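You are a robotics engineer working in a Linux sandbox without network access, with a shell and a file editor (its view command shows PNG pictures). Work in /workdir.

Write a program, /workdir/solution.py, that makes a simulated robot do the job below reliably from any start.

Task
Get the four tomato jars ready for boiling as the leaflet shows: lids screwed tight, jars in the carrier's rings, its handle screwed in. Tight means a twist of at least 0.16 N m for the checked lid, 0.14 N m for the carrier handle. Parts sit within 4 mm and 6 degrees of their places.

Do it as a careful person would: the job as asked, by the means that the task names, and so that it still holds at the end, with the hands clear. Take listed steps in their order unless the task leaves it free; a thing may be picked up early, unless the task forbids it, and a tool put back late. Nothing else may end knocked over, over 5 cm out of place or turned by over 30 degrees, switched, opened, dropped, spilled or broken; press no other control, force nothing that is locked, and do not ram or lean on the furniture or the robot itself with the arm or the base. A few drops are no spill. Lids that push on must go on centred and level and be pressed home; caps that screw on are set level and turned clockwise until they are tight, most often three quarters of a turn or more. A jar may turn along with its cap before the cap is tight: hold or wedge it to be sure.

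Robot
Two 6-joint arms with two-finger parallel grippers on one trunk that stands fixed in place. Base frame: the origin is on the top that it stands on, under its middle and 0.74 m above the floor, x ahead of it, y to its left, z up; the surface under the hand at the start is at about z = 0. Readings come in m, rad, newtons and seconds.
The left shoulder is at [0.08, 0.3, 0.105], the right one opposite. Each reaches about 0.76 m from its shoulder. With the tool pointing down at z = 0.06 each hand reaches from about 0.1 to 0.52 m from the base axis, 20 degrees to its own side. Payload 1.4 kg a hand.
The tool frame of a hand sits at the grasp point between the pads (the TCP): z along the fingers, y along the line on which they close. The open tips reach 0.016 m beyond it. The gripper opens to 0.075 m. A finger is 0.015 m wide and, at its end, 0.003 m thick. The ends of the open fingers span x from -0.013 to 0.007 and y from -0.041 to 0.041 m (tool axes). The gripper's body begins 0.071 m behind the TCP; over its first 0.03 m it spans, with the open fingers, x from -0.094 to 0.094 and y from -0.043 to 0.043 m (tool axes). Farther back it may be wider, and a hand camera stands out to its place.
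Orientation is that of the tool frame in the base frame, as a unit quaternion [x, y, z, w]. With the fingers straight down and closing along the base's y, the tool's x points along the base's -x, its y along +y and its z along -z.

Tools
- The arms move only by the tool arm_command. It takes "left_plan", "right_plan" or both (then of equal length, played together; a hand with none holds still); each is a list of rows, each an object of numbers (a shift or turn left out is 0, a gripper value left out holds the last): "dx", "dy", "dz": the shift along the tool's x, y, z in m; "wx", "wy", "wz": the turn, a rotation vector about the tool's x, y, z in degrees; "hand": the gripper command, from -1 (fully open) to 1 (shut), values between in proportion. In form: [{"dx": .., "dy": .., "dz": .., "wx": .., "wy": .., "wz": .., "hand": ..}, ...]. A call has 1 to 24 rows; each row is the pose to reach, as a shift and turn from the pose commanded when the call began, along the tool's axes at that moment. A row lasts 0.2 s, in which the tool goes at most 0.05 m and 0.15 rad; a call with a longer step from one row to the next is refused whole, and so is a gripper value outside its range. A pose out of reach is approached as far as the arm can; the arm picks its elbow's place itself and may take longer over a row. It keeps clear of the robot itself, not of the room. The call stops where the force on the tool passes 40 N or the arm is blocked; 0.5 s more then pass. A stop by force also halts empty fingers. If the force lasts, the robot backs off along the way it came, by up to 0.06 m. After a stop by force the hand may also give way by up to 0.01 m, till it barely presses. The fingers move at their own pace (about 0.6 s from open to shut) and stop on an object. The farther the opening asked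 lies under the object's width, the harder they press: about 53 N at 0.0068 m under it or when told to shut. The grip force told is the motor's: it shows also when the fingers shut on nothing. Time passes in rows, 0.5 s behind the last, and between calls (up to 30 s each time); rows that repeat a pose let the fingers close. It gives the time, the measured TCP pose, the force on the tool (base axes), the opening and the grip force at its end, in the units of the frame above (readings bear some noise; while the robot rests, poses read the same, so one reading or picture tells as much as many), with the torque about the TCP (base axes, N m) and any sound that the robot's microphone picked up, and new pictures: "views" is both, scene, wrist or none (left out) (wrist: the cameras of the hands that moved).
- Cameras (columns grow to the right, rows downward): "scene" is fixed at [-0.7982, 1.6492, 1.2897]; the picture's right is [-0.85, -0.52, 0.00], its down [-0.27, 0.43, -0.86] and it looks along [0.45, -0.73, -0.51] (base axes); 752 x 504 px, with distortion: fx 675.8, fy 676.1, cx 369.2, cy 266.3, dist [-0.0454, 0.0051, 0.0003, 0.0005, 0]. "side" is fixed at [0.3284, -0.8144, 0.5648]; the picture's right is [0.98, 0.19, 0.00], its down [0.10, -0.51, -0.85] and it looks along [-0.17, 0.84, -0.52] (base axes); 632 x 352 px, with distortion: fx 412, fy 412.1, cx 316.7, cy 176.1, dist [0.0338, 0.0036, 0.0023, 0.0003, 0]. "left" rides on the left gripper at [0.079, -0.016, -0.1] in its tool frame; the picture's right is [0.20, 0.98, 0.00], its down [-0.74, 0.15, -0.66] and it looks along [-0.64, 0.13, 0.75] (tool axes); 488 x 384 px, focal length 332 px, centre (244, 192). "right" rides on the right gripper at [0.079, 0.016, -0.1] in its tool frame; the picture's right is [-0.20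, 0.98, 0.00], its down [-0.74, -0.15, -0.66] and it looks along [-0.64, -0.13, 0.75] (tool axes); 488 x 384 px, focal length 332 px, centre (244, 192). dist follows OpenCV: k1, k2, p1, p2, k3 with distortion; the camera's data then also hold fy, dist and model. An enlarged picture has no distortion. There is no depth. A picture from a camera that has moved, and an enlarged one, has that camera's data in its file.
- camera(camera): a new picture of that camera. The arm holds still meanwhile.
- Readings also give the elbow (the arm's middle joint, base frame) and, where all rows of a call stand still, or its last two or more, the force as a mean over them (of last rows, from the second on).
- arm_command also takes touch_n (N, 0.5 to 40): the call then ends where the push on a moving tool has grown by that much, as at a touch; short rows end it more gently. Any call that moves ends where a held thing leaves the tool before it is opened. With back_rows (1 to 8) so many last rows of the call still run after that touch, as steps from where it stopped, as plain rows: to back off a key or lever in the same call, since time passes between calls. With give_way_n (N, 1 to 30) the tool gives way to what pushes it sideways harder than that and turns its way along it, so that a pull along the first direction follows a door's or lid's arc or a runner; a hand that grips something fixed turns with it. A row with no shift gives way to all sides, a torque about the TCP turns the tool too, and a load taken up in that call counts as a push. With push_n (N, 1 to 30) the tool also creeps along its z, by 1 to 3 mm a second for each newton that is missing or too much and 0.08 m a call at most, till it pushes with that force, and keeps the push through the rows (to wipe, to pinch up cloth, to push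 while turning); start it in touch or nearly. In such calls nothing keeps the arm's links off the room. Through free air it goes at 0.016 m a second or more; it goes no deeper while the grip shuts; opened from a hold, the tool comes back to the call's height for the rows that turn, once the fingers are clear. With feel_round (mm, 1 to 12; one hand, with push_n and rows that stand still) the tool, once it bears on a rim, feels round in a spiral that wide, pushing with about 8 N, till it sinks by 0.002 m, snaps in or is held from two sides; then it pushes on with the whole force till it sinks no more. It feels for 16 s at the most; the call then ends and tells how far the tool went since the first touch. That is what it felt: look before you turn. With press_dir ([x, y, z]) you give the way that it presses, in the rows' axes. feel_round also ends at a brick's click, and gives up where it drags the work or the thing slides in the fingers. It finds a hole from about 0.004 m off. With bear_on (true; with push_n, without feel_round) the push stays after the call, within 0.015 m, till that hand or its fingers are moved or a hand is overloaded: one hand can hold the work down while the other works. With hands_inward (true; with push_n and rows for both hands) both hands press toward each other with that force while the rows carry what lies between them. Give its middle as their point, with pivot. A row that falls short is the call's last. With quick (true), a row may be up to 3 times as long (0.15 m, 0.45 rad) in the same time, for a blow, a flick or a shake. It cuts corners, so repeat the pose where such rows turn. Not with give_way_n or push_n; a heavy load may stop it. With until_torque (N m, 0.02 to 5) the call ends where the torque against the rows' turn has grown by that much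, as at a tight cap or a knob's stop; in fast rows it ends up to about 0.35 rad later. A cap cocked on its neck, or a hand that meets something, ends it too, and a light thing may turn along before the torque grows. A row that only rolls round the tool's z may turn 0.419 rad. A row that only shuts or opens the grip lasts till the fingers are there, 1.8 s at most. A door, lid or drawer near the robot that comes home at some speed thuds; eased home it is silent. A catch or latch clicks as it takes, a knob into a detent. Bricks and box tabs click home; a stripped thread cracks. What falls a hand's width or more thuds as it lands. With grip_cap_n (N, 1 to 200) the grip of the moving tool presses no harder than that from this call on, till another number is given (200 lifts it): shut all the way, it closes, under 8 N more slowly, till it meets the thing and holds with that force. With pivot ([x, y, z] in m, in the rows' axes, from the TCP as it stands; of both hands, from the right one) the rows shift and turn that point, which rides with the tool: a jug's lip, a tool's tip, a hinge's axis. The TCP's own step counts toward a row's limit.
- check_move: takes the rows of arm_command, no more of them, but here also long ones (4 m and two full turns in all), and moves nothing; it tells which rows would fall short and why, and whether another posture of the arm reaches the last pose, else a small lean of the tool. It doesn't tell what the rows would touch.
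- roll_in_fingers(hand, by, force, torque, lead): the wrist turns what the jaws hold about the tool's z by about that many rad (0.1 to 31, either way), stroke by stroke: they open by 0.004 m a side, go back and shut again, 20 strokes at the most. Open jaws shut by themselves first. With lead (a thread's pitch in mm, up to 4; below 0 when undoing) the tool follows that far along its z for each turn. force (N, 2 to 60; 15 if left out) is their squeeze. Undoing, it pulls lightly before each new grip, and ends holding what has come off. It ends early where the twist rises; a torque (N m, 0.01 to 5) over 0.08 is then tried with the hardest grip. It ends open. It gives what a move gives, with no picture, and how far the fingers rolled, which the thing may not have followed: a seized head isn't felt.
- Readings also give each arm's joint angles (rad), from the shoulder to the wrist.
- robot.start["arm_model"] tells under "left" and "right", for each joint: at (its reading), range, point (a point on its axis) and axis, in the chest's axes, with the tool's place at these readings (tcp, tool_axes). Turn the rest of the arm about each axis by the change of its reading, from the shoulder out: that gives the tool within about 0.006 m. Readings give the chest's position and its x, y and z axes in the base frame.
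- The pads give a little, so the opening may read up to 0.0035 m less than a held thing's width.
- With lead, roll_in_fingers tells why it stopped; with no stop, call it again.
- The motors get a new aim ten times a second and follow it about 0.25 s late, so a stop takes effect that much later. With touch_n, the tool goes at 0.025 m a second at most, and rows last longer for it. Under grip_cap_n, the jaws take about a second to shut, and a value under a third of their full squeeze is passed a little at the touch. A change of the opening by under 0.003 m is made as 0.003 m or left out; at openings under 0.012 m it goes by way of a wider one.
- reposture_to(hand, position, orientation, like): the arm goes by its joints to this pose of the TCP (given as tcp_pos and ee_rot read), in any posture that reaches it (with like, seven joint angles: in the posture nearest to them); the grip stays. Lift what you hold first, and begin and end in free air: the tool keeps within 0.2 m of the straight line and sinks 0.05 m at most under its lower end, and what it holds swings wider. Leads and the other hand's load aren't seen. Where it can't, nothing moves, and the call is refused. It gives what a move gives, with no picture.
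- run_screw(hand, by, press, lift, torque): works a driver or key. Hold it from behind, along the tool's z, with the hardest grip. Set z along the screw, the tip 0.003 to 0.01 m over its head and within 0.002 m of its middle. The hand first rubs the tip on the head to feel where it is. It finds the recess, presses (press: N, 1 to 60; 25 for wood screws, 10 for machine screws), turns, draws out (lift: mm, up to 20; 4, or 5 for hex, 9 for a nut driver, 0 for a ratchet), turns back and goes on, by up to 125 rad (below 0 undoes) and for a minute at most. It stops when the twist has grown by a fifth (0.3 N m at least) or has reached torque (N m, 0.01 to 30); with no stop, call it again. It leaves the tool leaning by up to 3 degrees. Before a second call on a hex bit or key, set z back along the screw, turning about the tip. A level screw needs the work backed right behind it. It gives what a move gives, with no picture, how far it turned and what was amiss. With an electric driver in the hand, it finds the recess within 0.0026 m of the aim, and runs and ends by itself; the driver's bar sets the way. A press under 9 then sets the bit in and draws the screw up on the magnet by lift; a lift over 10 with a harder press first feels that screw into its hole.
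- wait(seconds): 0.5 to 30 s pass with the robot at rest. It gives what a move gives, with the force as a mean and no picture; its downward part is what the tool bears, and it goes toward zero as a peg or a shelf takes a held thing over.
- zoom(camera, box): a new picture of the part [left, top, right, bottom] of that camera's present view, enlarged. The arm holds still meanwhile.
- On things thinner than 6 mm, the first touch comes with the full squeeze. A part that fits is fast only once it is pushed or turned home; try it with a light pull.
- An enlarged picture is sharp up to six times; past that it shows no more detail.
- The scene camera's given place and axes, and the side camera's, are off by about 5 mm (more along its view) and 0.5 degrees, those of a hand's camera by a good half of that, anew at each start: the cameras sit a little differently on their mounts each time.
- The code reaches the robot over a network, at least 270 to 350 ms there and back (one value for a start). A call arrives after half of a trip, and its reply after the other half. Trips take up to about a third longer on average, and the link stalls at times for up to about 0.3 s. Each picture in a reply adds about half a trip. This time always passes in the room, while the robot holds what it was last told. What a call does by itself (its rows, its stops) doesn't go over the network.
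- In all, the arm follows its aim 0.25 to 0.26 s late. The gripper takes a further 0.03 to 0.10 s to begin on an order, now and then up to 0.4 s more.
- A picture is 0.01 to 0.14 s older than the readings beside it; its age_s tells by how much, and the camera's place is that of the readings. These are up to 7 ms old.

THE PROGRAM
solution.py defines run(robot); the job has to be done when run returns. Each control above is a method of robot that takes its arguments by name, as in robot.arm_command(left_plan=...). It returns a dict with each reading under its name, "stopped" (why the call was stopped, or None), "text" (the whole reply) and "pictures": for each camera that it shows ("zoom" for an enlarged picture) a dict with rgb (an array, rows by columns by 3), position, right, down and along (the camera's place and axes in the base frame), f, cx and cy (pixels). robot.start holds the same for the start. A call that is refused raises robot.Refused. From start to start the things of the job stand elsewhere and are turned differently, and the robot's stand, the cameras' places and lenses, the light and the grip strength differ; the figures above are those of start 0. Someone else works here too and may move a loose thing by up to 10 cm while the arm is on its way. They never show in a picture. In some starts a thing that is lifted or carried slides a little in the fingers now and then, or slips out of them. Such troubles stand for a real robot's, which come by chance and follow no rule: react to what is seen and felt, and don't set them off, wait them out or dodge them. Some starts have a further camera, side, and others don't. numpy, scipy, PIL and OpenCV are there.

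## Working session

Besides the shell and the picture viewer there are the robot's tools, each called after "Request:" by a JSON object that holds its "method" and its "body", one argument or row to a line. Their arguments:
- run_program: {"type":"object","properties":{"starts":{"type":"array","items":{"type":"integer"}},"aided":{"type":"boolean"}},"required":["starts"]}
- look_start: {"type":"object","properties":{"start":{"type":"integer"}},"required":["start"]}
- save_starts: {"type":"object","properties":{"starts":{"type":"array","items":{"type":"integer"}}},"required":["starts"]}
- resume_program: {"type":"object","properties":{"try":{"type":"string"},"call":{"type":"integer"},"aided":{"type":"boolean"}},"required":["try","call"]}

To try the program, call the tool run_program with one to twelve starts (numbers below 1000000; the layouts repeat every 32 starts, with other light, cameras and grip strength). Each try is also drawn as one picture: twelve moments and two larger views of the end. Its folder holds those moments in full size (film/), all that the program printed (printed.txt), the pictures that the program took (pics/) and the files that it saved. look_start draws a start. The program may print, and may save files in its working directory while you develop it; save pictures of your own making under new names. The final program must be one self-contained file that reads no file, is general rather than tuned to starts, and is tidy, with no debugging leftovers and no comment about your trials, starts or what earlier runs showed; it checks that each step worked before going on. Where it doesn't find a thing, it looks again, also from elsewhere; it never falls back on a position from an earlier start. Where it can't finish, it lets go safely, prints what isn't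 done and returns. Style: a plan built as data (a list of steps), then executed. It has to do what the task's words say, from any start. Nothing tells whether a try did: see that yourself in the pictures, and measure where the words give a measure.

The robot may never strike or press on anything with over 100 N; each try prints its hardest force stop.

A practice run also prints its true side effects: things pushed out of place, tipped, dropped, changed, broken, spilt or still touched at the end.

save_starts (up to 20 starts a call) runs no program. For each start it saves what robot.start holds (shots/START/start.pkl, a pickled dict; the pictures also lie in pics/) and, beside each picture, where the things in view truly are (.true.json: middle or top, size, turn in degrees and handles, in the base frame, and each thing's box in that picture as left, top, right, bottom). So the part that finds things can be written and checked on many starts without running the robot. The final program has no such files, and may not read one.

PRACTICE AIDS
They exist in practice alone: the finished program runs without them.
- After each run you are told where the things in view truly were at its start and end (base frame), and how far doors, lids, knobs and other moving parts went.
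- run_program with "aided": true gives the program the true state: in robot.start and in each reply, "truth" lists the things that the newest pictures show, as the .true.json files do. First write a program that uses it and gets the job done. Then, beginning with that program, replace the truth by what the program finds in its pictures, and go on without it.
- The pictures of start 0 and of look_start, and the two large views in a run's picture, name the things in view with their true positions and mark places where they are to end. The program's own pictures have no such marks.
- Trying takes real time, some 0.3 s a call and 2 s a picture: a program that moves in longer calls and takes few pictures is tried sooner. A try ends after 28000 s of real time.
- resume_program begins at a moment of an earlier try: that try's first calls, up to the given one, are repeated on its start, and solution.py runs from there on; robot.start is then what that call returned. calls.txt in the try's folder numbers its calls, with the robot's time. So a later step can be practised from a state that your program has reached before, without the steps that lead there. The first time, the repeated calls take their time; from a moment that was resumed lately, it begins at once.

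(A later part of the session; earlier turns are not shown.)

```bash
cd /workdir && cat src/f_find.py src/g_cell.py
```

```text
from e_see import *  # DEV
# ---------------------------------------------------------------------------
# The kinds of parts, and finding them in pictures from above
# ---------------------------------------------------------------------------


class Kind:
    """Parts of one kind: how many, their weight (kg), and their shape as cylinders and as spheres."""

    def __init__(self, name, count, weight, body, spheres):
        self.name, self.count, self.weight, self.body = name, count, weight, body
        self.spheres = np.array(spheres, float)
        self.radius = max(radius for radius, _, _ in body)
        self.half = max(high for _, _, high in body)


JAR = Kind("jar", 4, 0.25, [(JAR_R, -JAR_H / 2, JAR_H / 2)],
           [(0, 0, z, 0.029) for z in (-0.013, 0.013)] + [(*(0.018 * p + z * Z), 0.012) for p in CIRCLE[::8] for z in (-0.031, 0.031)])
LID = Kind("lid", 4, 0.0, [(LID_R, -LID_H / 2, LID_H / 2)], [(*(0.018 * p), 0.011) for p in CIRCLE[::6]])
HANDLE = Kind("handle", 1, 0.08, [(KNOB_R, HANDLE_L / 2 - KNOB_L, HANDLE_L / 2), (ROD_R, -HANDLE_L / 2, HANDLE_L / 2),
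                                  (SOCKET_R, -HANDLE_L / 2, SOCKET_L - HANDLE_L / 2)],
              [(0, 0, -0.06, 0.015), (0, 0, 0.055, 0.019)] + [(0, 0, z, 0.009) for z in (-0.036, -0.014, 0.008, 0.028)])


class Thing:
    """A part, with its middle and axis: toward a jar's mouth, a lid's top, the handle's knob."""

    def __init__(self, kind, T, views=()):
        self.kind, self.T, self.views = kind, T, list(views)
        self.seat = None
        self.turned, self.down, self.tight, self.mouth_seen = 0.0, False, False, False
        self.missed_at = None

    @property
    def at(self):
        return self.T[:3, 3]

    @property
    def upright(self):
        return self.T[2, 2] > 0.8

    @property
    def model(self):
        lying, standing = {JAR: (JAR_SIDE, JAR_TOP), LID: (LID_TOP, LID_TOP), HANDLE: (HANDLE_SIDE, KNOB_TOP)}[self.kind]
        return standing if self.upright else lying

    def shapes(self):
        return [cylinder(self.T, *part) for part in self.kind.body]

    def gap_to(self, other):
        """The distance from its axis to another thing's surface."""
        axis = apply(self.T, np.linspace(-1, 1, 7)[:, None] * max(self.kind.half - 0.015, 0) * Z)
        return min(shape(axis).min() for shape in other.shapes())

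    def in_sight(self, view):
        """The share of its outline that a view could show."""
        eye = apply(inv(self.T), view.T[:3, 3])
        points = apply(self.T, np.vstack([part for part, _ in outline(self.model, eye)]))
        return (sample(view.free, view.project(points)[None]) > 250).mean() if len(points) > 10 else 0.0

    def colouring(self, view):
        """How red and how dark its middle is in a view (the handle's knob); None if hidden."""
        radius, low, high, _ = self.model[0]
        eye = apply(inv(self.T), view.T[:3, 3])
        face = frame((low + high) / 2 * Z, eye if low < high else Z)
        tones = Tones(view, view.project(apply(self.T @ face, radius * CIRCLE * np.array([0.2, 0.45, 0.7])[:, None, None])))
        if tones.free.mean() < 0.3:
            return None
        red = tones.red[tones.free]
        return red.mean(), np.percentile(red, 15), np.median(tones.dark[tones.free]), plain(tones)[tones.free].mean()

    def looks_right(self, view):
        seen = self.colouring(view)
        if seen is None:
            return False
        red, least_red, dark, bare = seen
        if self.kind is JAR:
            return least_red > 0.12 and red > 0.17 if self.upright else red > 0.045 and dark > -0.15
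        if self.kind is LID:
            return bare > 0.7 and least_red < 0.1 and (red > 0.025 or dark < -0.1)
        return red < 0.05 and dark > 0.45


CELL = 0.003
CORNER = np.array([-0.06, -0.63])


class Chart:
    """The table from above at one height, merged from several views."""

    def __init__(self, views, height):
        x, y = np.meshgrid(CORNER[0] + CELL * np.arange(230), CORNER[1] + CELL * np.arange(440))
        self.points = np.stack([x, y, np.full_like(x, height)], -1)
        sums = np.zeros((6,) + x.shape, np.float32)
        for view in views:
            tones = Tones(view, view.project(self.points))
            way = view.T[:3, 3] - self.points
            weight = tones.free * way[..., 2] ** 2 / norm(way) ** 4
            board = ramp(tones.red, -0.012, -0.035) * ramp(tones.wood, 0.26, 0.2)
            for total, value in zip(sums, [plain(tones), ramp(tones.red, 0.02, 0.1), ramp(tones.red, 0.12, 0.25),
                                           ramp(tones.dark, 0.5, 1.1), board, 1]):
                total += weight * value
        self.plain, self.reddish, self.red, self.dark, self.board = sums[:5] / (sums[5] + 0.05)
        self.known = sums[5] > 0.5

    def best(self, terms, headings, size):
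        """For each cell the best score over the headings, and that heading.

        A term is a layer, a factor and a test of points in a template's frame; it adds the layer's mean there."""
        local = chart((0, 0), (size // CELL + 0.5) * CELL, CELL, 0.0) + [CELL / 2, CELL / 2, 0]
        score, heading = np.full(self.plain.shape, -9.0), np.zeros(self.plain.shape)
        for a in headings:
            x, y, _ = np.moveaxis(local @ rot(2, a), -1, 0)
            total = 0
            for layer, factor, test in terms:
                kernel = test(x, y).astype(np.float32)
                total = total + cv2.filter2D(layer, -1, factor * kernel / kernel.sum(), borderType=cv2.BORDER_CONSTANT)
            heading[total > score] = a
            score = np.maximum(score, total)
        return score, heading

    def search(self, terms, headings, size, least, apart, allowed=True, most=8):
        """Level poses of the best matches."""
        score, heading = self.best(terms, headings, size)
        cells = list(zip(*peaks(score * allowed, int(apart / CELL) * 2 + 1, least)))[:most]
        return [pose(self.points[cell], rot(2, heading[cell])) for cell in cells]


def within_disc(inner, outer, at=0.0):
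    return lambda x, y: (np.hypot(x - at, y) >= inner) & (np.hypot(x - at, y) < outer)


def within_box(half_x, half_y, at=0.0, band=None):
    def test(x, y):
        beyond = np.maximum(np.abs(x - at) - half_x, np.abs(y) - half_y)
        return beyond < 0 if band is None else (beyond > 0.002) & (beyond < band)
    return test


def find_leaflet(views):
    """The middle of the leaflet's front foot edge."""
    table = Chart(views, 0.0)
    paper = table.plain * (1 - table.dark)
    terms = [(paper, 1, within_box(0.009, 0.21, 0.009)), (paper, -0.7, within_box(0.006, 0.21, -0.006)),
             (paper, -0.3, lambda x, y: (np.abs(x - 0.006) < 0.009) & (np.abs(np.abs(y) - 0.225) < 0.015))]
    found = table.search(terms, rad(np.arange(-8, 9, 1)), 0.245, 0.35, 0.1, table.points[..., 0] > 0.35)
    return found[0] if found else None


def find_boards(views):
    table = Chart(views, BOARD_H)
    layer = np.maximum(table.board, table.plain * 0.5).astype(np.float32) - 0.5 * table.known.astype(np.float32)
    terms = [(layer, 1, within_box(*BOARD_HALF)), (layer, -0.6, within_box(*BOARD_HALF, band=0.014)),
             (layer, 0.3, within_box(*(BOARD_HALF - 0.014), band=0.014))]
    return [laid_flat(T) for T in table.search(terms, rad(np.arange(-90, 90, 3)), 0.19, 0.13, 0.1, most=2)]


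def find_trivet(views):
    table = Chart(views, TRIVET_H)
    iron = table.plain * ramp(table.dark, 0, 0.3)
    terms = [(iron, 1, within_box(0.02, TRIVET_HALF, 0.02)), (iron, -0.6, within_box(0.007, TRIVET_HALF, -0.007)),
             (iron, -0.4, lambda x, y: (np.abs(x - 0.02) < 0.02) & (np.abs(np.abs(y) - TRIVET_HALF - 0.007) < 0.007))]
    found = table.search(terms, [0], 0.1, 0.45, 0.1, table.points[..., 0] > 0.35, most=1)
    return [laid_flat(T) for T in found]


def candidates(views, allowed):
    """Things that the views may show, where a test of points allows them."""
    low, high = Chart(views, 0.022), Chart(views, 0.083)
    area = allowed(low.points)
    terms = [(high.red, 1, within_disc(0, 0.017)), (high.red, -0.5, within_disc(0.027, 0.036))]
    found = [Thing(JAR, pose([*T[:2, 3], 0.047])) for T in high.search(terms, [0], 0.04, 0.35, 0.025, area)]

    body = low.reddish * np.maximum(low.plain, 0.3)
    terms = [(body, 1, within_box(0.032, 0.02)), (body, -0.8, within_box(0.039, 0.027, band=0.012))]
    found += [Thing(JAR, frame([*T[:2, 3], 0.03], T[:3, 0]))
              for T in low.search(terms, rad(np.arange(0, 180, 10)), 0.07, 0.35, 0.035, area, 10)]

    face = low.plain * (1 - low.dark) * (0.6 + 0.4 * ramp(cv2.blur(low.reddish, (5, 5)), 0, 0.3))
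    terms = [(face, 1, within_disc(0, 0.021)), (face, -0.8, within_disc(0.029, 0.038))]
    found += [Thing(LID, pose([*T[:2, 3], 0.014])) for T in low.search(terms, [0], 0.04, 0.25, 0.03, area, 12)]

    steel = low.plain * (1 - low.reddish)
    terms = [(steel * low.dark, 0.5, within_disc(0, 0.011, 0.056)), (steel * low.dark, -0.5, within_disc(0.021, 0.028, 0.056)),
             (steel, 0.5, within_box(0.052, 0.003, -0.012)), (steel, -0.5, within_box(0.04, 0.008, -0.005, 0.008)),
             (steel, 0.15, within_disc(0, 0.009, -0.06))]
    return found + [Thing(HANDLE, frame([*T[:2, 3], 0.02], T[:3, 0]))
                    for T in low.search(terms, rad(np.arange(0, 360, 5)), 0.09, 0.2, 0.03, area, 4)]


def refit(thing, views, spread=None, within=0.012, trust_last=False):
    """Fit a thing to the views that could show it; returns those that do, and their share."""
    if spread is None:
        spread = [0.015, 0.006] + ([0.005, 0.005] if thing.kind is JAR and thing.upright else [0.25, 0.25])
    sight = [thing.in_sight(view) for view in views]
    views = [view for view, share in zip(views, sight) if share > 0.35]
    thing.T, counts = fit_outline(thing.model, thing.T, views, spread, within, trust_last)
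    shares = counts[:, 0] / np.maximum(counts[:, 1], 1)
    good = [(view, share) for view, share in zip(views, shares)
            if share > (0.5 if thing.upright and thing.kind is not HANDLE else 0.3) and thing.looks_right(view)]
    return [view for view, _ in good], sum(share for _, share in good) / (len(views) + 0.5)


def follow_up(thing, views, spread=None, within=0.006):
    """Move a thing to where the last of these views shows it; tells whether that one does."""
    guess = Thing(thing.kind, thing.T)
    shown = views[-1] in refit(guess, views, spread, within, True)[0]
    if shown:
        thing.T = guess.T
    return shown
from f_find import *  # DEV
def trace(*words): pass  # DEV
# ---------------------------------------------------------------------------
# What is known of the table, and moving and looking about over it
# ---------------------------------------------------------------------------

PARK = np.array([-0.9, -0.6, 1.7, 1.45, 1.57, 0])
SURVEY = np.array([[-1.33, -0.68, 1.97, 1.41, 1.83, -1.48], [-0.56, -0.57, 1.98, 1.42, 2.14, -1.89],
                   [-1.22, -0.18, 1.71, 1.39, 0.71, 1.70], [-1.07, -0.67, 2.19, 1.27, 1.20, 1.86],
                   [-1.01, -0.58, 1.83, 1.33, 1.09, 1.33], [-0.08, -0.79, 2.16, 1.43, 1.20, 1.80],
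                   [0.21, -0.20, 1.36, 1.43, 1.18, 1.78], [0.32, -0.32, 1.69, 1.43, 1.10, 1.72],
                   [0.43, 0.21, 1.35, 1.44, 0.75, 1.77], [0.60, -0.66, 1.91, 1.30, 1.57, 1.60],
                   [0.93, -0.39, 1.70, 1.20, 1.45, 1.90]])
BODY = np.array([[*foot(hand)[:2], z, 0.042] for hand in SIDE for z in (0.02, 0.06, 0.1)] + [[0, 0, 0.03, 0.055]]
                + [[-0.28 * z, 0, 0.06 + z, 0.045] for z in np.arange(0, 0.3, 0.05)])
SKIM = 0.005  # flat supports count as this much lower, since fingertips have to come close to them


def robot_spheres(hand, q, width):
    centres, radii = arm_spheres(hand, q)
    tool = hand_spheres(hand, width)
    return np.column_stack([np.r_[centres, apply(forward(hand, q), tool[:, :3])], np.r_[radii, tool[:, 3]]])


class Cell:
    def __init__(self, robot):
        self.arms = [Arm(robot, hand) for hand in SIDE]
        self.carrier = self.leaflet = self.rings = None
        self.boards, self.trivets, self.things, self.sightings, self.misses = [], [], [], [], []
        self.mapped, self.surveys = False, 0
        self.rng = np.random.default_rng(0)

    def other(self, arm):
        return self.arms[arm is self.arms[0]]

    def nearer_arm(self, point):
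        return min(self.arms, key=lambda arm: norm(point - foot(arm.hand)))

    def loose(self, kind):
        return [thing for thing in self.things if thing.kind is kind and thing.seat is None]

    def seated(self, kind, seat):
        return next((thing for thing in self.things if thing.kind is kind and thing.seat == seat), None)

    @contextlib.contextmanager
    def risking(self, T):
        """Remember a tool pose if the work there goes wrong."""
        try:
            yield
        except Trouble:
            self.misses.append(T)
            raise

    def bad_luck(self, T):
        """A cost for tool poses like those at which something went wrong."""
        return sum(3 * ramp(norm(T[:, :3, 3] - miss[:3, 3]), 0.03, 0.01) * ramp(norm((T - miss)[:, :3, :2]).sum(1), 0.8, 0.3)
                   for miss in self.misses) + np.zeros(len(T))

    def supports(self):
        return [level(-SKIM)] + [box(T, [*-BOARD_HALF, -0.1], [*BOARD_HALF, BOARD_H - SKIM]) for T in self.boards]

    def obstacles(self, skip=()):
        front, half = (pose(0.44 * X), 0.4) if self.leaflet is None else (self.leaflet, 0.22)
        shapes = MAST + [box(front @ pose(-0.003 * X, rot(1, 0.45)), [0, -half, -0.1], [0.3, half, 0.3])]
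        shapes += [box(T, [0, -TRIVET_HALF, 0], [0.18, TRIVET_HALF, TRIVET_H]) for T in self.trivets]
        shapes += [cylinder(T @ pose(PEG_AT * X), 0.003, 0, 0.022) for T in self.boards if T[1, 3] < self.carrier[1, 3]]
        if self.carrier is not None:
            shapes += [cylinder(self.carrier, PLATE_R, -0.1, PLATE_H - SKIM)]
            shapes += [cylinder(self.carrier @ pose(ring), RING_R - 0.002, 0, RING_TOP - 0.002) for ring in RINGS]
        return shapes + [shape for thing in self.things if thing not in skip for shape in thing.shapes()]

    def shapes(self, arm, skip=(), parked=False):
        """All that an arm has to keep clear of; until the table is mapped, that is the whole height of a jar."""
        other = self.other(arm)
        spheres = robot_spheres(other.hand, PARK if parked else other.q, other.width)
        spheres[3:13, 3] += 0.02
        shapes = [balls(spheres), cylinder(pose(foot(other.hand)), 0.065, -0.1, 0.04)]
        if not self.mapped:
            shapes.append(lambda p: np.maximum(p[..., 2] - 0.1, 0.135 - norm(p[..., :2] - foot(arm.hand)[:2])))
        return shapes + self.supports() + self.obstacles([*skip, arm.held and arm.held.thing])

    def go(self, arm, goal, width=None, margin=0.022):
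        """Move an arm, with what it holds, to these joint angles; an empty hand goes to this width."""
        width = None if arm.held else width
        if np.abs(arm.q - goal).max() < 0.02 and width is None:
            return
        load = arm.held.grip.carrying(arm.held.thing.kind) if arm.held else NOTHING
        space = Space(arm, self.shapes(arm) + [level(0.012)], max(arm.width, width or 0), load)
        for margin in margin + np.array([0, 0.02, 0.04]):
            way = space.route(arm.q, goal, margin, self.rng) or space.route(arm.q, goal, 0.01, self.rng)
            if way and arm.follow(way, grip=None if width is None else 1 - 2 * width / OPENING):
                return
        raise Trouble(f"found no free way for the {arm.hand} arm")

    def park(self, arm):
        if np.abs(arm.q - PARK).max() > 0.15:
            self.go(arm, PARK, OPENING)

    def view(self, arm, at=None, radius=0.0):
        view = arm.look(at, radius)
        other = self.other(arm)
        view.hide(np.vstack([BODY, robot_spheres(arm.hand, arm.q, arm.width)[8:13], robot_spheres(other.hand, other.q, other.width)]))
        return view

    def viewpoints(self, arm, point, distances, slants):
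        """Joint angles from which the camera has a point in the free part of its picture, and its places."""
        round_ = rad(np.arange(0, 360, 15))
        side, slant, distance, roll = grid(round_, slants, distances, round_)
        cameras = pose(point) @ turn(2, side) @ turn(1, np.pi - slant) @ pose(-distance[:, None] * Z) @ turn(2, roll - side)
        q, slack = arm.reach(cameras @ turn(0, -0.25) @ inv(arm.mount))
        return q[slack > 0.06], cameras[slack > 0.06, :3, 3]

    def look_at(self, arm, thing, dislike=lambda ways: 0, slants=(0.15, 0.35, 0.55), around=0.05):
        """A close picture of a thing, by this arm if it can; dislike rates the directions from the thing to the camera."""
        top = thing.at + thing.upright * thing.kind.half * Z
        below = [other for other in self.things if other is thing or other.seat is not None and other.seat == thing.seat]
        screens = self.obstacles(below) + [cylinder(pose(foot(hand)), 0.045, -0.1, 0.04) for hand in SIDE]
        for arm, distances in itertools.product((arm, self.other(arm)), [(0.19, 0.24, 0.3), (0.33, 0.38)]):
            q, eyes = self.viewpoints(arm, thing.at, distances, slants)
            if arm.held or not len(q):
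                continue
            sight = top + unit(eyes - top)[:, None] * np.arange(0.03, 0.19, 0.015)[:, None]
            cost = norm((q - arm.q) * [1, 1, 1, 0.7, 0.7, 0.4]) + 8 * norm(eyes - thing.at) + dislike(unit(eyes - thing.at))
            cost += 4 * ramp(np.minimum.reduce([shape(sight).min(1) for shape in screens]), 0.025, 0)
            space = Space(arm, self.shapes(arm, parked=True) + [level(0.03)])
            for part in np.array_split(q[np.argsort(cost + self.rng.uniform(0, 0.2, len(q)))], len(q) // 200 + 1):
                free = part[space.clearance(part) > 0.02]
                if len(free):
                    self.park(self.other(arm))
                    self.go(arm, free[0], OPENING)
                    return self.view(arm, thing.at, thing.kind.half + around)
        raise Trouble(f"found no place from which to see the {thing.kind.name}")

    def inspect(self, arm, thing, tries=2):
        """Fit a thing to close pictures from two sides; tells whether it is there."""
        views, good = [], []
        while len(good) < 2 and len(views) < tries + len(good):
            seen = np.reshape([view.T[:3, 3] - thing.at for view in views], (-1, 1, 3))
            views.append(self.look_at(arm, thing, lambda ways: 4 * ramp(angle(ways, seen), 0.6, 0.2).sum(0)))
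            if len(views) > 1:
                guess = Thing(thing.kind, thing.T)
                good, score = refit(guess, views)
                trace("inspect", guess, len(views), len(good), round(score, 2))  # DEV
        if len(good) < 2:
            return False
        thing.T, thing.views = guess.T, good
        if thing.kind is JAR and not thing.upright and not thing.mouth_seen:
            self.find_mouth(arm, thing)
        return True

    def find_mouth(self, arm, jar):
        """Look at one end of a lying jar: the tomato shows bright only through its mouth."""
        axis = jar.T[:3, 2]
        view = self.look_at(arm, jar, lambda ways: 8 * ramp(np.abs(ways @ axis), 0.7, 0.4), (0.55, 0.75, 0.95))
        axis = axis * np.sign((view.T[:3, 3] - jar.at) @ axis)
        end = apply(frame(jar.at, axis), CIRCLE * np.array([0.004, 0.008, 0.012])[:, None, None] + 0.036 * Z)
        red = np.percentile(Tones(view, view.project(end)).red, 60)
        jar.T, jar.mouth_seen = frame(jar.at, axis if red > 0.25 else -axis), True
        jar.views = refit(jar, jar.views + [view], within=0.008)[0]
        trace("mouth", jar, round(float(red), 2), round(float(unit(view.T[:3, 3] - jar.at) @ axis), 2))  # DEV

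    def survey(self, shaken=0.0):
        """Pictures of the whole table from both arms; shaken moves the places that they are taken from."""
        views, self.surveys = [], self.surveys + 1
        for arm in self.arms:
            self.park(self.other(arm))
            space = Space(arm, self.shapes(arm))
            for q in np.clip(SURVEY + self.rng.normal(0, shaken, SURVEY.shape), Q_MIN + 0.08, Q_MAX - 0.08):
                if space.clearance(q)[0] > 0.015:
                    self.go(arm, q, OPENING, 0.03)
                    views.append(self.view(arm))
        return views

    def calibrate_arms(self):
        """Show each camera the empty carrier in many postures, and fit the arms' errors."""
        centre = self.carrier[:3, 3]
        for arm in self.arms[::-1]:
            self.park(self.other(arm))
            q = self.viewpoints(arm, centre, (0.27, 0.32, 0.38), (0.1, 0.3, 0.5, 0.65))[0]
            q = q[Space(arm, self.shapes(arm)).clearance(q) > 0.03]
            chosen, apart = [], q[:, 5] + 9
            while len(chosen) < min(8, len(q)):
                chosen.append(q[apart.argmax()])
                apart = np.minimum(apart, norm((q - chosen[-1]) * [1, 1, 1, 1, 1, 0.5]))
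            for goal in sorted(chosen, key=lambda q: -q[5]):
                self.go(arm, goal, margin=0.025)
                self.sightings += filter(None, [sight_carrier(self.view(arm, centre, 0.115), centre)])
        self.carrier, self.sightings = calibrate(self.arms, self.sightings, self.carrier)
        if min(sum(sighting.view.arm is arm for sighting in self.sightings) for arm in self.arms) < 4:
            raise Trouble("saw the carrier too seldom to calibrate the arms")

    def take_stock(self, views, likely):
        """Find the loose parts anew, also at likely places; doubtful ones get a close look. Tells whether all are known."""
        def allowed(points):
            local = apply(inv(self.leaflet), points.reshape(-1, 3)).reshape(points.shape)
            return ((local[..., 0] < 0) | (np.abs(local[..., 1]) > 0.23)) & (points[..., 0] < 0.6)

        def wanted(thing):
            return (sum(other.kind is thing.kind for other in self.things) < thing.kind.count
                    and all(thing.gap_to(other) > 0.4 * min(thing.kind.radius, thing.kind.half) for other in self.things))
        self.things = [thing for thing in self.things if thing.seat is not None]
        found = [(refit(thing, views)[1], thing) for thing in candidates(views, allowed) + [Thing(*pair) for pair in likely]]
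        for score, thing in sorted(found, key=lambda pair: -pair[0]):
            if score > 0.1 and wanted(thing) and (score > 0.55 or self.inspect(self.nearer_arm(thing.at), thing) and wanted(thing)):
                self.things.append(thing)
                trace("found", thing, round(score, 2))  # DEV
        return len(self.things) == JAR.count + LID.count + HANDLE.count
```

```bash
cd /workdir && cat src/h_plan.py src/i_skill.py
```

```text
from g_cell import *  # DEV
# ---------------------------------------------------------------------------
# Grips, and choosing which arm takes a part how, and where to
# ---------------------------------------------------------------------------


class Grip:
    """The tool's pose on a part, up to a turn about the part's axis, with its cost at any place and at a seat."""

    def __init__(self, lean, height, depth, width, back, cost=0.0, seat_cost=np.inf, play=0.016):
        self.T = pose(height * Z) @ turn(1, np.pi - rad(lean)) @ pose([0.003, 0, -depth])
        self.height, self.width, self.back, self.cost, self.seat_cost = height, width, back, cost, seat_cost
        self.opening = width + play

    def carrying(self, kind):
        return np.column_stack([apply(inv(self.T), kind.spheres[:, :3]), kind.spheres[:, 3]])

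    def as_it_lies(self, T):
        """This grip on a part seen at T in the tool's frame; the pads centre it between them."""
        axis = T[:3, 2] * [1, 0, 1]
        middle = apply(T, self.height * Z) * [1, 0, 1] - self.height * unit(axis)
        grip = copy.copy(self)
        grip.T = inv(pose(middle, rot(1, np.arctan2(axis[0], axis[2]))))
        return grip


class Held:
    def __init__(self, thing, grip):
        self.thing, self.grip = thing, grip


GRIPS = {
    JAR: [Grip(lean, 0.014, 0, 2 * JAR_R, 0.06, abs(lean) / 200, (lean / 32) ** 2) for lean in (0, 10, -10, 20, -20, 30, 38, 45)]
    + [Grip(lean, 0.008, 0, 2 * JAR_R, 0.055, 0.25) for lean in (-35, 50, 55, 60, -48, -55)]
    + [Grip(sign * lean, 0, 0, 2 * JAR_R, 0.055, 0.1) for lean in (70, 90, 110, 125, 135) for sign in (1, -1)],
    LID: [Grip(lean, 0.008 * abs(np.sin(rad(lean))), 0.0125, 2 * LID_R, 0.035, (lean / 45) ** 2, (lean / 26) ** 2)
          for lean in (0, 10, -10, 20, -20, 30, -30, 40, -38)],
    HANDLE: [Grip(lean, 0.057, 0.005, 2 * KNOB_R, 0.04, 0.1, 0.0) for lean in (48, 56, 64, 72, 80, 90, -48, -56)]
    + [Grip(sign * lean, 0.012, 0.009, 2 * ROD_R, 0.04, 0.1) for lean in (55, 72, 90, 108, 125) for sign in (1, -1)],
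}
CRAMPED_GRIPS = {
    JAR: [Grip(lean, 0.018, 0, 2 * JAR_R, 0.06, 0.8, (lean / 32) ** 2, 0.009) for lean in range(-30, 50, 10)]
    + [Grip(sign * lean, height, depth, 2 * JAR_R, 0.05, 0.6 + 20 * abs(height), play=0.01) for sign in (1, -1)
       for lean in (50, 60, 75, 90, 105, 120, 130) for height in (-0.02, -0.01, 0, 0.01, 0.017) for depth in (0, 0.008)],
    LID: [Grip(lean, 0.008 * abs(np.sin(rad(lean))), 0.0135, 2 * LID_R, 0.03, 0.8 + (lean / 45) ** 2, (lean / 26) ** 2, 0.008)
          for lean in range(-40, 45, 5)],
    HANDLE: [Grip(sign * lean, height, 0.01, 2 * ROD_R, 0.04, 0.6, play=0.012)
             for sign in (1, -1) for lean in (50, 70, 90, 110, 130) for height in (-0.025, -0.005, 0.025)],
}
# Grips for turning, and for holding a jar still in its ring with the fingertips, 0.003 m short of its axis.
LID_TURNS = [Grip(lean, 0.002, 0.0112, 2 * LID_R, 0.025, (lean / 40) ** 2, play=0.012)
             for lean in (0, 8, -8, 15, -15, 22, 30, -30, 38, 45, 52)]
KNOB_TURNS = [Grip(lean, 0.058, 0.004, 2 * KNOB_R, 0.03, (lean / 30) ** 2) for lean in (0, 10, 20, 30, 40, 50)]
PINCHES = [Grip(lean, height - short / np.tan(rad(abs(lean))), TIP + short / np.sin(rad(abs(lean))), 2 * JAR_R, 0.03,
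                (66 - abs(lean)) / 50 + (lean > 0), play=0.009)
           for lean in (-38, -45, -52, -59, -66, 52, 59, 66) for height in (-0.007, 0.002, 0.01, 0.015)
           for short in [0.003 + 0.01 * np.cos(rad(lean))]]
AROUND = turn(2, rad(np.arange(0, 360, 7.5)))
LIFT = 0.04
RELAY_COST = 2.0


def lifted(T, by):
    """Poses higher by this much; close to an arm's foot, whose shoulder overhangs, also farther from it."""
    away = (T[..., :3, 3] - np.where(T[..., 1:2, 3] > 0, foot("left"), foot("right"))) * [1, 1, 0]
    return pose(by * Z + np.minimum(by, LIFT) * ramp(norm(away), 0.15, 0.12)[..., None] * unit(away)) @ T


def holds(cell, arm, thing, places, grip, rise=LIFT):
    """For each place of a part, the best tool pose of a grip and its cost.

    The open hand has to get there along its fingers, and the part has to be able to rise from there."""
    T = (places[:, None] @ AROUND @ grip.T).reshape(-1, 4, 4)
    cost = np.where((T[:, 2, 2] < 0.1) & (np.abs(T[:, 2, 1]) < 0.45), grip.cost + 2 * np.abs(T[:, 2, 1]) ** 2, np.inf)
    shapes = cell.shapes(arm, [thing], parked=True)
    empty, loaded = Space(arm, shapes, grip.opening), Space(arm, shapes, grip.width, grip.carrying(thing.kind))
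    stages = [(T, empty), (backed(T, grip.back), empty), (lifted(T, rise), loaded)]
    for poses, _ in stages:
        live = np.isfinite(cost)
        slack = arm.reach(poses[live])[1]
        cost[live] += np.where(slack > 0.035, 0.15 * ramp(slack, 0.25, 0.03), np.inf)
    for poses, space in stages:
        live = np.isfinite(cost)
        if live.any():
            clear = space.clearance(inverse(arm.hand, poses[live])[0])
            cost[live] += np.where(clear > 0.004, 0.5 * ramp(clear, 0.014, 0.004), np.inf)
    cost = (cost + cell.bad_luck(T)).reshape(len(places), -1)
    best = cost.argmin(1) + len(AROUND) * np.arange(len(places))
    return T[best], cost.min(1)


def free_places(cell, thing, upright, most):
    """Poses at which a part could rest on the table or a board, well clear of all else."""
    kind = thing.kind
    sides = [T[1, 3] for T in cell.boards] + [cell.carrier[1, 3]]
    x, y, heading = grid(np.arange(0.12, 0.45, 0.025), np.arange(min(sides) - 0.08, max(sides) + 0.08, 0.025),
                         [0] if upright else rad(np.arange(0, 360, 20)))
    height = kind.half if upright else (kind.body[0][0] + kind.body[-1][0]) / 2
    slope = 0 if upright else np.pi / 2 - (kind.body[0][0] - kind.body[-1][0]) / (1.6 * kind.half)
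    T = pose(np.column_stack([x, y, np.full(len(x), height)])) @ turn(2, heading) @ turn(1, slope)
    centres, radii = apply(T, kind.spheres[:, :3]), kind.spheres[:, 3]
    shapes = cell.obstacles([thing]) + [cylinder(pose(foot(hand)), 0.09, -0.2, 0) for hand in SIDE]
    shapes.append(cylinder(cell.carrier, PLATE_R + 0.01, 0, 0.2))
    good = np.minimum.reduce([(shape(centres) - radii).min(1) for shape in shapes]) > 0.015
    for board in cell.boards:
        outside = box(board, [*-BOARD_HALF, -1], [*BOARD_HALF, 1])(centres)
        on = (outside + radii).max(1) < -0.003
        good &= on | ((outside - radii).min(1) > 0.01)
        T[on, 2, 3] += BOARD_H
    return cell.rng.permutation(T[good])[:most]


def first_move(cell, thing, goals, rise=LIFT, seat=True):
    """The cheapest way to bring a part to one of the goals, putting it down twice at most on the way.

    Returns its cost, and the arm, grip and place of its first move; the place is None for a goal."""
    def costs(ways, places, rise=LIFT):
        return np.array([holds(cell, arm, thing, places, grip, rise)[1] for arm, grip in ways]).T
    ways = list(itertools.product(cell.arms, GRIPS[thing.kind]))
    start = costs(ways, thing.T[None])[0]
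    if start.min() > 0.7:
        more = list(itertools.product(cell.arms, CRAMPED_GRIPS[thing.kind]))
        cramped = costs(more, thing.T[None])[0]
        keep = [k for k in np.argsort(cramped)[:10] if np.isfinite(cramped[k])]
        ways, start = ways + [more[k] for k in keep], np.r_[start, cramped[keep]]
    end = costs(ways, goals, rise).min(0) + [grip.seat_cost if seat else 0 for _, grip in ways]
    direct = start + end + 2 * RELAY_COST * (seat and thing.kind is JAR and not thing.upright)
    best = direct.min(), *ways[direct.argmin()], None
    places, table = np.zeros((0, 4, 4)), np.zeros((0, len(ways)))
    useful = [k for k in range(len(ways)) if np.isfinite(min(start[k], end[k]))]
    for upright, most, enough in ((True, 60, 1.4 * RELAY_COST), (False, 150, 2.4 * RELAY_COST)):
        if best[0] < enough or thing.kind is (HANDLE if upright else LID) or np.isinf(max(start.min(), end.min())):
            continue
        more = free_places(cell, thing, upright, most)
        if not len(more):
            continue
        part = np.full((len(more), len(ways)), np.inf)
        tried = range(len(ways)) if thing.kind is JAR and not thing.upright else useful
        part[:, tried] = costs([ways[k] for k in tried], more)
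        places, table = np.r_[places, more], np.r_[table, part]
        onward = (table + end).min(1) + RELAY_COST
        onward = np.minimum(onward, (table + (table + onward[:, None]).min(0)).min(1) + RELAY_COST)
        total = start + table + onward[:, None]
        place, way = np.unravel_index(total.argmin(), total.shape)
        if total.min() < best[0]:
            best = total.min(), *ways[way], places[place]
    return best


class Round:
    """The poses of one arm in one grip all round an upright part, clockwise, with their clearance."""
    STEP = np.pi / 32

    def __init__(self, cell, thing, arm, grip):
        self.arm, self.grip = arm, grip
        self.T = pose(thing.at) @ turn(2, -self.STEP * np.arange(64)) @ grip.T
        stack = [other for other in cell.things if other.seat == thing.seat]
        space = Space(arm, cell.shapes(arm, stack, parked=True), grip.opening)
        self.q, clear = zip(space.rate(raised(self.T, -0.003), 0.04), space.rate(backed(self.T, grip.back), 0.02))
        self.clear, self.cost = np.minimum(*clear), grip.cost + cell.bad_luck(self.T)

    def best_stroke(self, enough, other=None):
        """The cost of its handiest stroke, clear of the other arm's shape, and its arm, grip, first pose and length."""
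        clear, live = self.clear.copy(), self.clear > 0.004
        if other is not None and live.any():
            space = Space(self.arm, [other], self.grip.opening)
            clear[live] = np.minimum(clear[live], np.minimum(*(space.clearance(q[live]) for q in self.q)) + 0.005)
        ahead = clear[(np.arange(64)[:, None] + np.arange(enough + 1)) % 64]
        usable = np.cumprod(ahead > 0.004, 1)
        steps = usable.sum(1) - 1
        cramped = 2 * (usable * ramp(ahead, 0.014, 0.004)).sum(1) / np.maximum(steps + 1, 1)
        cost = np.where(steps > 2, 2 * enough / np.maximum(steps, 1) - 2, np.inf) + self.cost + cramped
        return cost.min(), (self.arm, self.grip, self.T[cost.argmin()], steps[cost.argmin()] * self.STEP)


def plan_strokes(cell, thing, grips):
    """The arm, grip, first pose and length (rad) of the strokes with which to screw a part down."""
    cost, strokes = min((Round(cell, thing, arm, grip).best_stroke(22) for arm in cell.arms for grip in grips),
                        key=lambda pair: pair[0])
    if np.isinf(cost):
        raise Trouble(f"no arm has room to turn the {thing.kind.name}")
    return strokes


def plan_held_strokes(cell, lid, jar):
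    """The arm, grip and pose with which to hold a jar still, and the strokes of the other arm on its lid."""
    pinches = [(around.cost[k] + ramp(around.clear[k], 0.012, 0.003), around, k)
               for around in (Round(cell, jar, arm, grip) for arm in cell.arms for grip in PINCHES)
               for k in np.nonzero(around.clear > 0.003)[0]]
    turns = [Round(cell, lid, arm, grip) for arm in cell.arms for grip in LID_TURNS]
    least, best = np.inf, None
    for cost, pinch, k in sorted(pinches, key=lambda entry: entry[0]):
        if cost > least - 0.3:
            break
        other = balls(robot_spheres(pinch.arm.hand, inverse(pinch.arm.hand, pinch.T[k])[0], pinch.grip.opening))
        for around in turns:
            if around.arm is not pinch.arm and cost + around.grip.cost < least:
                more, strokes = around.best_stroke(6, other)
                if cost + more < least:
                    least, best = cost + more, ((pinch.arm, pinch.grip, pinch.T[k]), strokes)
    if best is None:
        raise Trouble("the hands have no room to hold the jar and turn its lid")
    trace("turning", round(least, 2), len(pinches))  # DEV
    return best
from h_plan import *  # DEV
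# ---------------------------------------------------------------------------
# Picking up, setting down and screwing
# ---------------------------------------------------------------------------

FAST, SLOW = 0.1, 0.035  # rad a row, along a thread and at its end


def best_hold(cell, arm, thing, places, grip, rise=LIFT):
    """The best of these places for a grip, and the tool's pose there."""
    T, cost = holds(cell, arm, thing, places, grip, rise)
    if np.isinf(cost.min()):
        raise Trouble(f"the {arm.hand} arm has no room for the {thing.kind.name}")
    return places[cost.argmin()], T[cost.argmin()]


def same_hold(T, place, grip):
    """The tool's pose for a grip on a part at this place that is turned most like T."""
    options = place @ turn(2, rad(np.arange(0, 360, 0.25))) @ grip.T
    return options[norm((options - T)[:, :3, :3].reshape(-1, 9)).argmin()]


def room_above(cell, arm, T, rise):
    """A pose above T for the loaded hand: by rise at least, and above the jars if the arm can."""
    poses = lifted(T, np.arange(rise, max(rise, 0.17 - T[2, 3]) + 0.005, 0.01)[:, None])
    space = Space(arm, cell.shapes(arm), arm.width, arm.held.grip.carrying(arm.held.thing.kind))
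    return poses[max(np.cumprod(space.rate(poses, 0.06)[1] > 0.004).sum() - 1, 0)]


def stand_before(cell, arm, grip, T, alone=True):
    if alone:
        cell.park(cell.other(arm))
    with cell.risking(T):
        cell.go(arm, inverse(arm.hand, backed(T, grip.back))[0], grip.opening)


def close_fingers(arm, grip, name):
    arm.set_grip(0)
    trace("closed", arm)  # DEV
    if not -0.005 < arm.width - grip.width < 0.002:
        arm.set_grip(grip.opening)
        raise Trouble(f"the fingers did not close on the {name} as they should")


def take_hold(cell, arm, grip, T, name):
    """Move the open hand along its fingers to T, and close it there."""
    with cell.risking(T):
        arm.settle(backed(T, grip.back), 0.002)
        if not arm.feel_toward(T, 9) or norm((arm.T - T)[:3, 3]) < 0.004:
            arm.settle(T)
        trace("at grip", arm, T)  # DEV
        if norm((arm.T - T)[:3, 3]) > 0.004:
            raise Trouble(f"the fingers met something on their way to the {name}")
        close_fingers(arm, grip, name)


def open_fingers(arm, grip, push=0):
    """Open, and take back a push at the same time."""
    arm.send(raised(arm.aim, 0.0002 * push)[None], grip=1 - 2 * grip.opening / OPENING)
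    arm.aim = arm.read


def pick_up(cell, arm, thing, grip):
    """Take a part; tells False, with nothing touched, when a last look does not show it where it was."""
    T = best_hold(cell, arm, thing, thing.T[None], grip)[1]
    stand_before(cell, arm, grip, T)
    view = cell.view(arm, thing.at, thing.kind.half + 0.03)
    if thing.in_sight(view) > 0.5:
        shown = follow_up(thing, thing.views + [view])
        trace("last look", thing, shown)  # DEV
        if not shown and (thing.missed_at is None or norm(thing.at - thing.missed_at) > 0.005):
            thing.missed_at = thing.at
            return False
        T = same_hold(T, thing.T, grip)
    take_hold(cell, arm, grip, T, thing.kind.name)
    arm.held = Held(thing, grip.as_it_lies(inv(arm.T) @ thing.T))
    if arm.glide(room_above(cell, arm, arm.T, LIFT), 0.015) not in (None, FELL_SHORT):
        raise Trouble(f"the {thing.kind.name} did not come up")
    return True


def look_in_hand(cell, arm, base=None):
    """Measure anew how the held part sits in the fingers, and where the part below it is, as far as they show."""
    thing, grip = arm.held.thing, arm.held.grip
    view = cell.view(arm)
    thing.T = view.tool @ inv(grip.T)
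    tilt = 0.12 if thing.kind is LID else 0.01
    shown = thing.kind is not HANDLE and thing.in_sight(view) > 0.4 and follow_up(thing, [view], [0.004, 0.004, tilt, tilt], 0.01)
    if shown:
        arm.held.grip = grip.as_it_lies(inv(view.tool) @ thing.T)
    trace("in hand", thing, shown, untwist(grip.T @ inv(arm.held.grip.T)) * [1e3, 1e3, 1e3, 57, 57, 57])  # DEV
    if base is not None:
        view.hide(np.column_stack([apply(thing.T, np.r_[thing.kind.spheres[:, :3], [0 * Z]]), np.r_[thing.kind.spheres[:, 3], 0.012]]))
        if base.in_sight(view) > 0.35:
            shown = follow_up(base, [view], [0.003, 0.0005, 0.002, 0.002])
            trace("base", base, shown)  # DEV


def bring_over(cell, arm, places, rise, hover, base=None):
    """Bring the held part to hover over the best of these places, which go with the base; returns the tool's goal."""
    thing = arm.held.thing
    for _ in range(3):
        grip, was = arm.held.grip, base and base.at
        place, T = best_hold(cell, arm, thing, places, grip, rise)
        cell.go(arm, inverse(arm.hand, room_above(cell, arm, T, rise))[0])
        look_in_hand(cell, arm, base)
        if base is not None:
            places = place = pose((base.at - was) * [1, 1, 0]) @ place[None]
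        if angle(grip.T[2, :3], arm.held.grip.T[2, :3]) < 0.06:
            break
    T = same_hold(T, place.reshape(4, 4), arm.held.grip)
    arm.settle(raised(T, arm.T[2, 3] - T[2, 3]), 0.002, 2)
    if arm.glide(raised(T, hover), 0.012, **({"touch_n": 10} if rise > LIFT else {})):
        raise Trouble(f"the {thing.kind.name} met something on its way down")
    arm.settle(raised(T, hover), 0.0006, 4)
    trace("hover", arm, raised(T, hover))  # DEV
    return T


def pressing(arm, force):
    return {"push_n": force, "press_dir": [float(v) for v in -arm.T[2, :3]]}


def let_go(arm):
    thing, grip = arm.held.thing, arm.held.grip
    thing.T, thing.views, arm.held = arm.T @ inv(grip.T), [], None
    open_fingers(arm, grip)
    arm.glide(backed(thing.T @ grip.T, grip.back), 0.015)
    return thing


def put_down(cell, arm, places):
    """Put the held part on the best of these free places."""
    T = bring_over(cell, arm, places, LIFT, 0.012)
    met = arm.feel_toward(raised(T, -0.018))
    trace("down", arm, T, met)  # DEV
    if not met or arm.T[2, 3] - T[2, 3] > 0.012:
        cell.misses.append(T)
        raise Trouble(f"the {arm.held.thing.kind.name} did not come to rest where it should")
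    let_go(arm)


def put_home(cell, arm, place, rim, base=None):
    """Lower the held part into its seat; rim is how much higher it stands when it has missed."""
    T = bring_over(cell, arm, place[None], LIFT, rim + 0.007, base)
    arm.feel_toward(raised(T, -0.012))
    trace("down", arm, T)  # DEV
    if arm.T[2, 3] - T[2, 3] > 0.4 * rim:
        arm.send(np.array([arm.aim] * 3), feel_round=6, **pressing(arm, 8))
        trace("felt", arm, T, arm.reply["text"])  # DEV
    if arm.T[2, 3] - T[2, 3] > 0.4 * rim:
        raise Trouble(f"the {arm.held.thing.kind.name} did not go into its place")


def find_stud(arm, T):
    """Lower the held handle to T. Where its socket bears on the stud, rub it lightly round the lowest place so far."""
    socket = apply(inv(arm.held.grip.T), -HANDLE_L / 2 * Z)
    angles = np.sqrt(np.arange(75) * 11.0)
    spiral = np.vstack([sign * 0.00026 * angles[:, None] * rot(2, angles)[..., 0] for sign in (1, -1)])
    centre, target, lead = np.zeros((3, 3))
    lowest, k = 0.0135, 0
    while k < len(spiral) - 1 and lowest > -0.003:
        if arm.play(pose(target + lead + (lowest - 0.0035) * Z)[None] @ T):
            break
        at = apply(arm.T, socket) - apply(T, socket)
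        trace("rub", k, target[:2] * 1e3, lead[:2] * 1e3, at * 1e3, arm.held.thing)  # DEV
        lead = np.clip(lead + 0.4 * (target - at) * [1, 1, 0], -0.004, 0.004)
        if at[2] < lowest - 0.0007:
            centre, lowest, k = at * [1, 1, 0] if k > 1 else centre, at[2], 0
        elif at[2] < 0.0028 and k > 1 + 2500 * at[2]:
            return
        else:
            k += 1
        target = centre + spiral[k]
    raise Trouble("the handle did not find its stud")


def fetch(cell, thing, goals, rise=LIFT, seat=True):
    """Take a part in such a grip that it can be brought to a goal, after putting it down as often as that needs."""
    for _ in range(6):
        arm = first_move(cell, thing, goals, rise, seat)[1] if thing.views else cell.nearer_arm(thing.at)
        if not cell.inspect(arm, thing, 3):
            raise Trouble(f"the {thing.kind.name} is no longer where it was")
        cost, arm, grip, place = first_move(cell, thing, goals, rise, seat)
        trace("plan", thing, round(cost, 2), arm.hand, (GRIPS[thing.kind] + CRAMPED_GRIPS[thing.kind]).index(grip), None if place is None else (place[:3, 3], place[:3, 2]))  # DEV
        if np.isinf(cost):
            break
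        if pick_up(cell, arm, thing, grip):
            if place is None:
                return arm
            put_down(cell, arm, place[None])
    raise Trouble(f"found no way to bring the {thing.kind.name} to its place")


def about(point, angles):
    """Turns about the upright axis through a point."""
    return pose(point) @ turn(2, angles) @ pose(-point)


def stroke(arm, grip, length, pace, push, torque):
    """Press the gripped part down and turn it clockwise; returns how far, and whether the torque ended it."""
    arm.send(np.array([arm.aim] * (3 + push // 7)), **pressing(arm, push))
    start = arm.T
    angles = np.linspace(0, -length, min(int(np.ceil(abs(length) / pace)), 23) + 1)[1:]
    stopped = arm.play(about((start @ inv(grip.T))[:3, 3], angles) @ start, until_torque=torque, **pressing(arm, push))
    turned = start[:3, :3] @ arm.T[:3, :3].T
    trace("stroke", arm, round(float(np.degrees(np.arctan2(turned[1, 0], turned[0, 0])))), stopped and stopped[:60])  # DEV
    return np.arctan2(turned[1, 0], turned[0, 0]), bool(stopped) and "torque" in stopped


def screw(cell, thing, strokes, most, push, torque, helper=None):
    """Screw a part down until two strokes running end on the torque, by `most` rad at most; tells if they did."""
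    arm, grip, first, length = strokes
    trace("strokes", arm.hand, round(float(np.degrees(np.arctan2(grip.T[0, 2], -grip.T[2, 2])))), round(float(np.degrees(length))))  # DEV
    stand_before(cell, arm, grip, first, not helper)
    take_hold(cell, arm, grip, first, thing.kind.name)
    stops = 0
    while True:
        step = SLOW if stops or helper else FAST
        turned, stopped = stroke(arm, grip, min(length, 22 * step, most + 0.1), step, push, torque)
        stops = stopped * (1 + stops * (turned < 0.3))
        thing.turned, most = thing.turned + turned, most - max(turned, 0.2)
        open_fingers(arm, grip, push)
        if helper:
            helper.take_readings(arm.reply)
            if helper.width < 2 * JAR_R - 0.007:
                raise Trouble("the jar slipped out of the fingers that held it still")
        if stops == 2 or most < 0:
            break
        arm.play(about(thing.at, np.linspace(-turned, 0, int(abs(turned) / 0.135) + 2)) @ first)
        arm.settle(first, 0.001)
        close_fingers(arm, grip, thing.kind.name)
    arm.glide(backed(about(thing.at, -turned) @ first, grip.back), 0.015)
    return stops == 2
```

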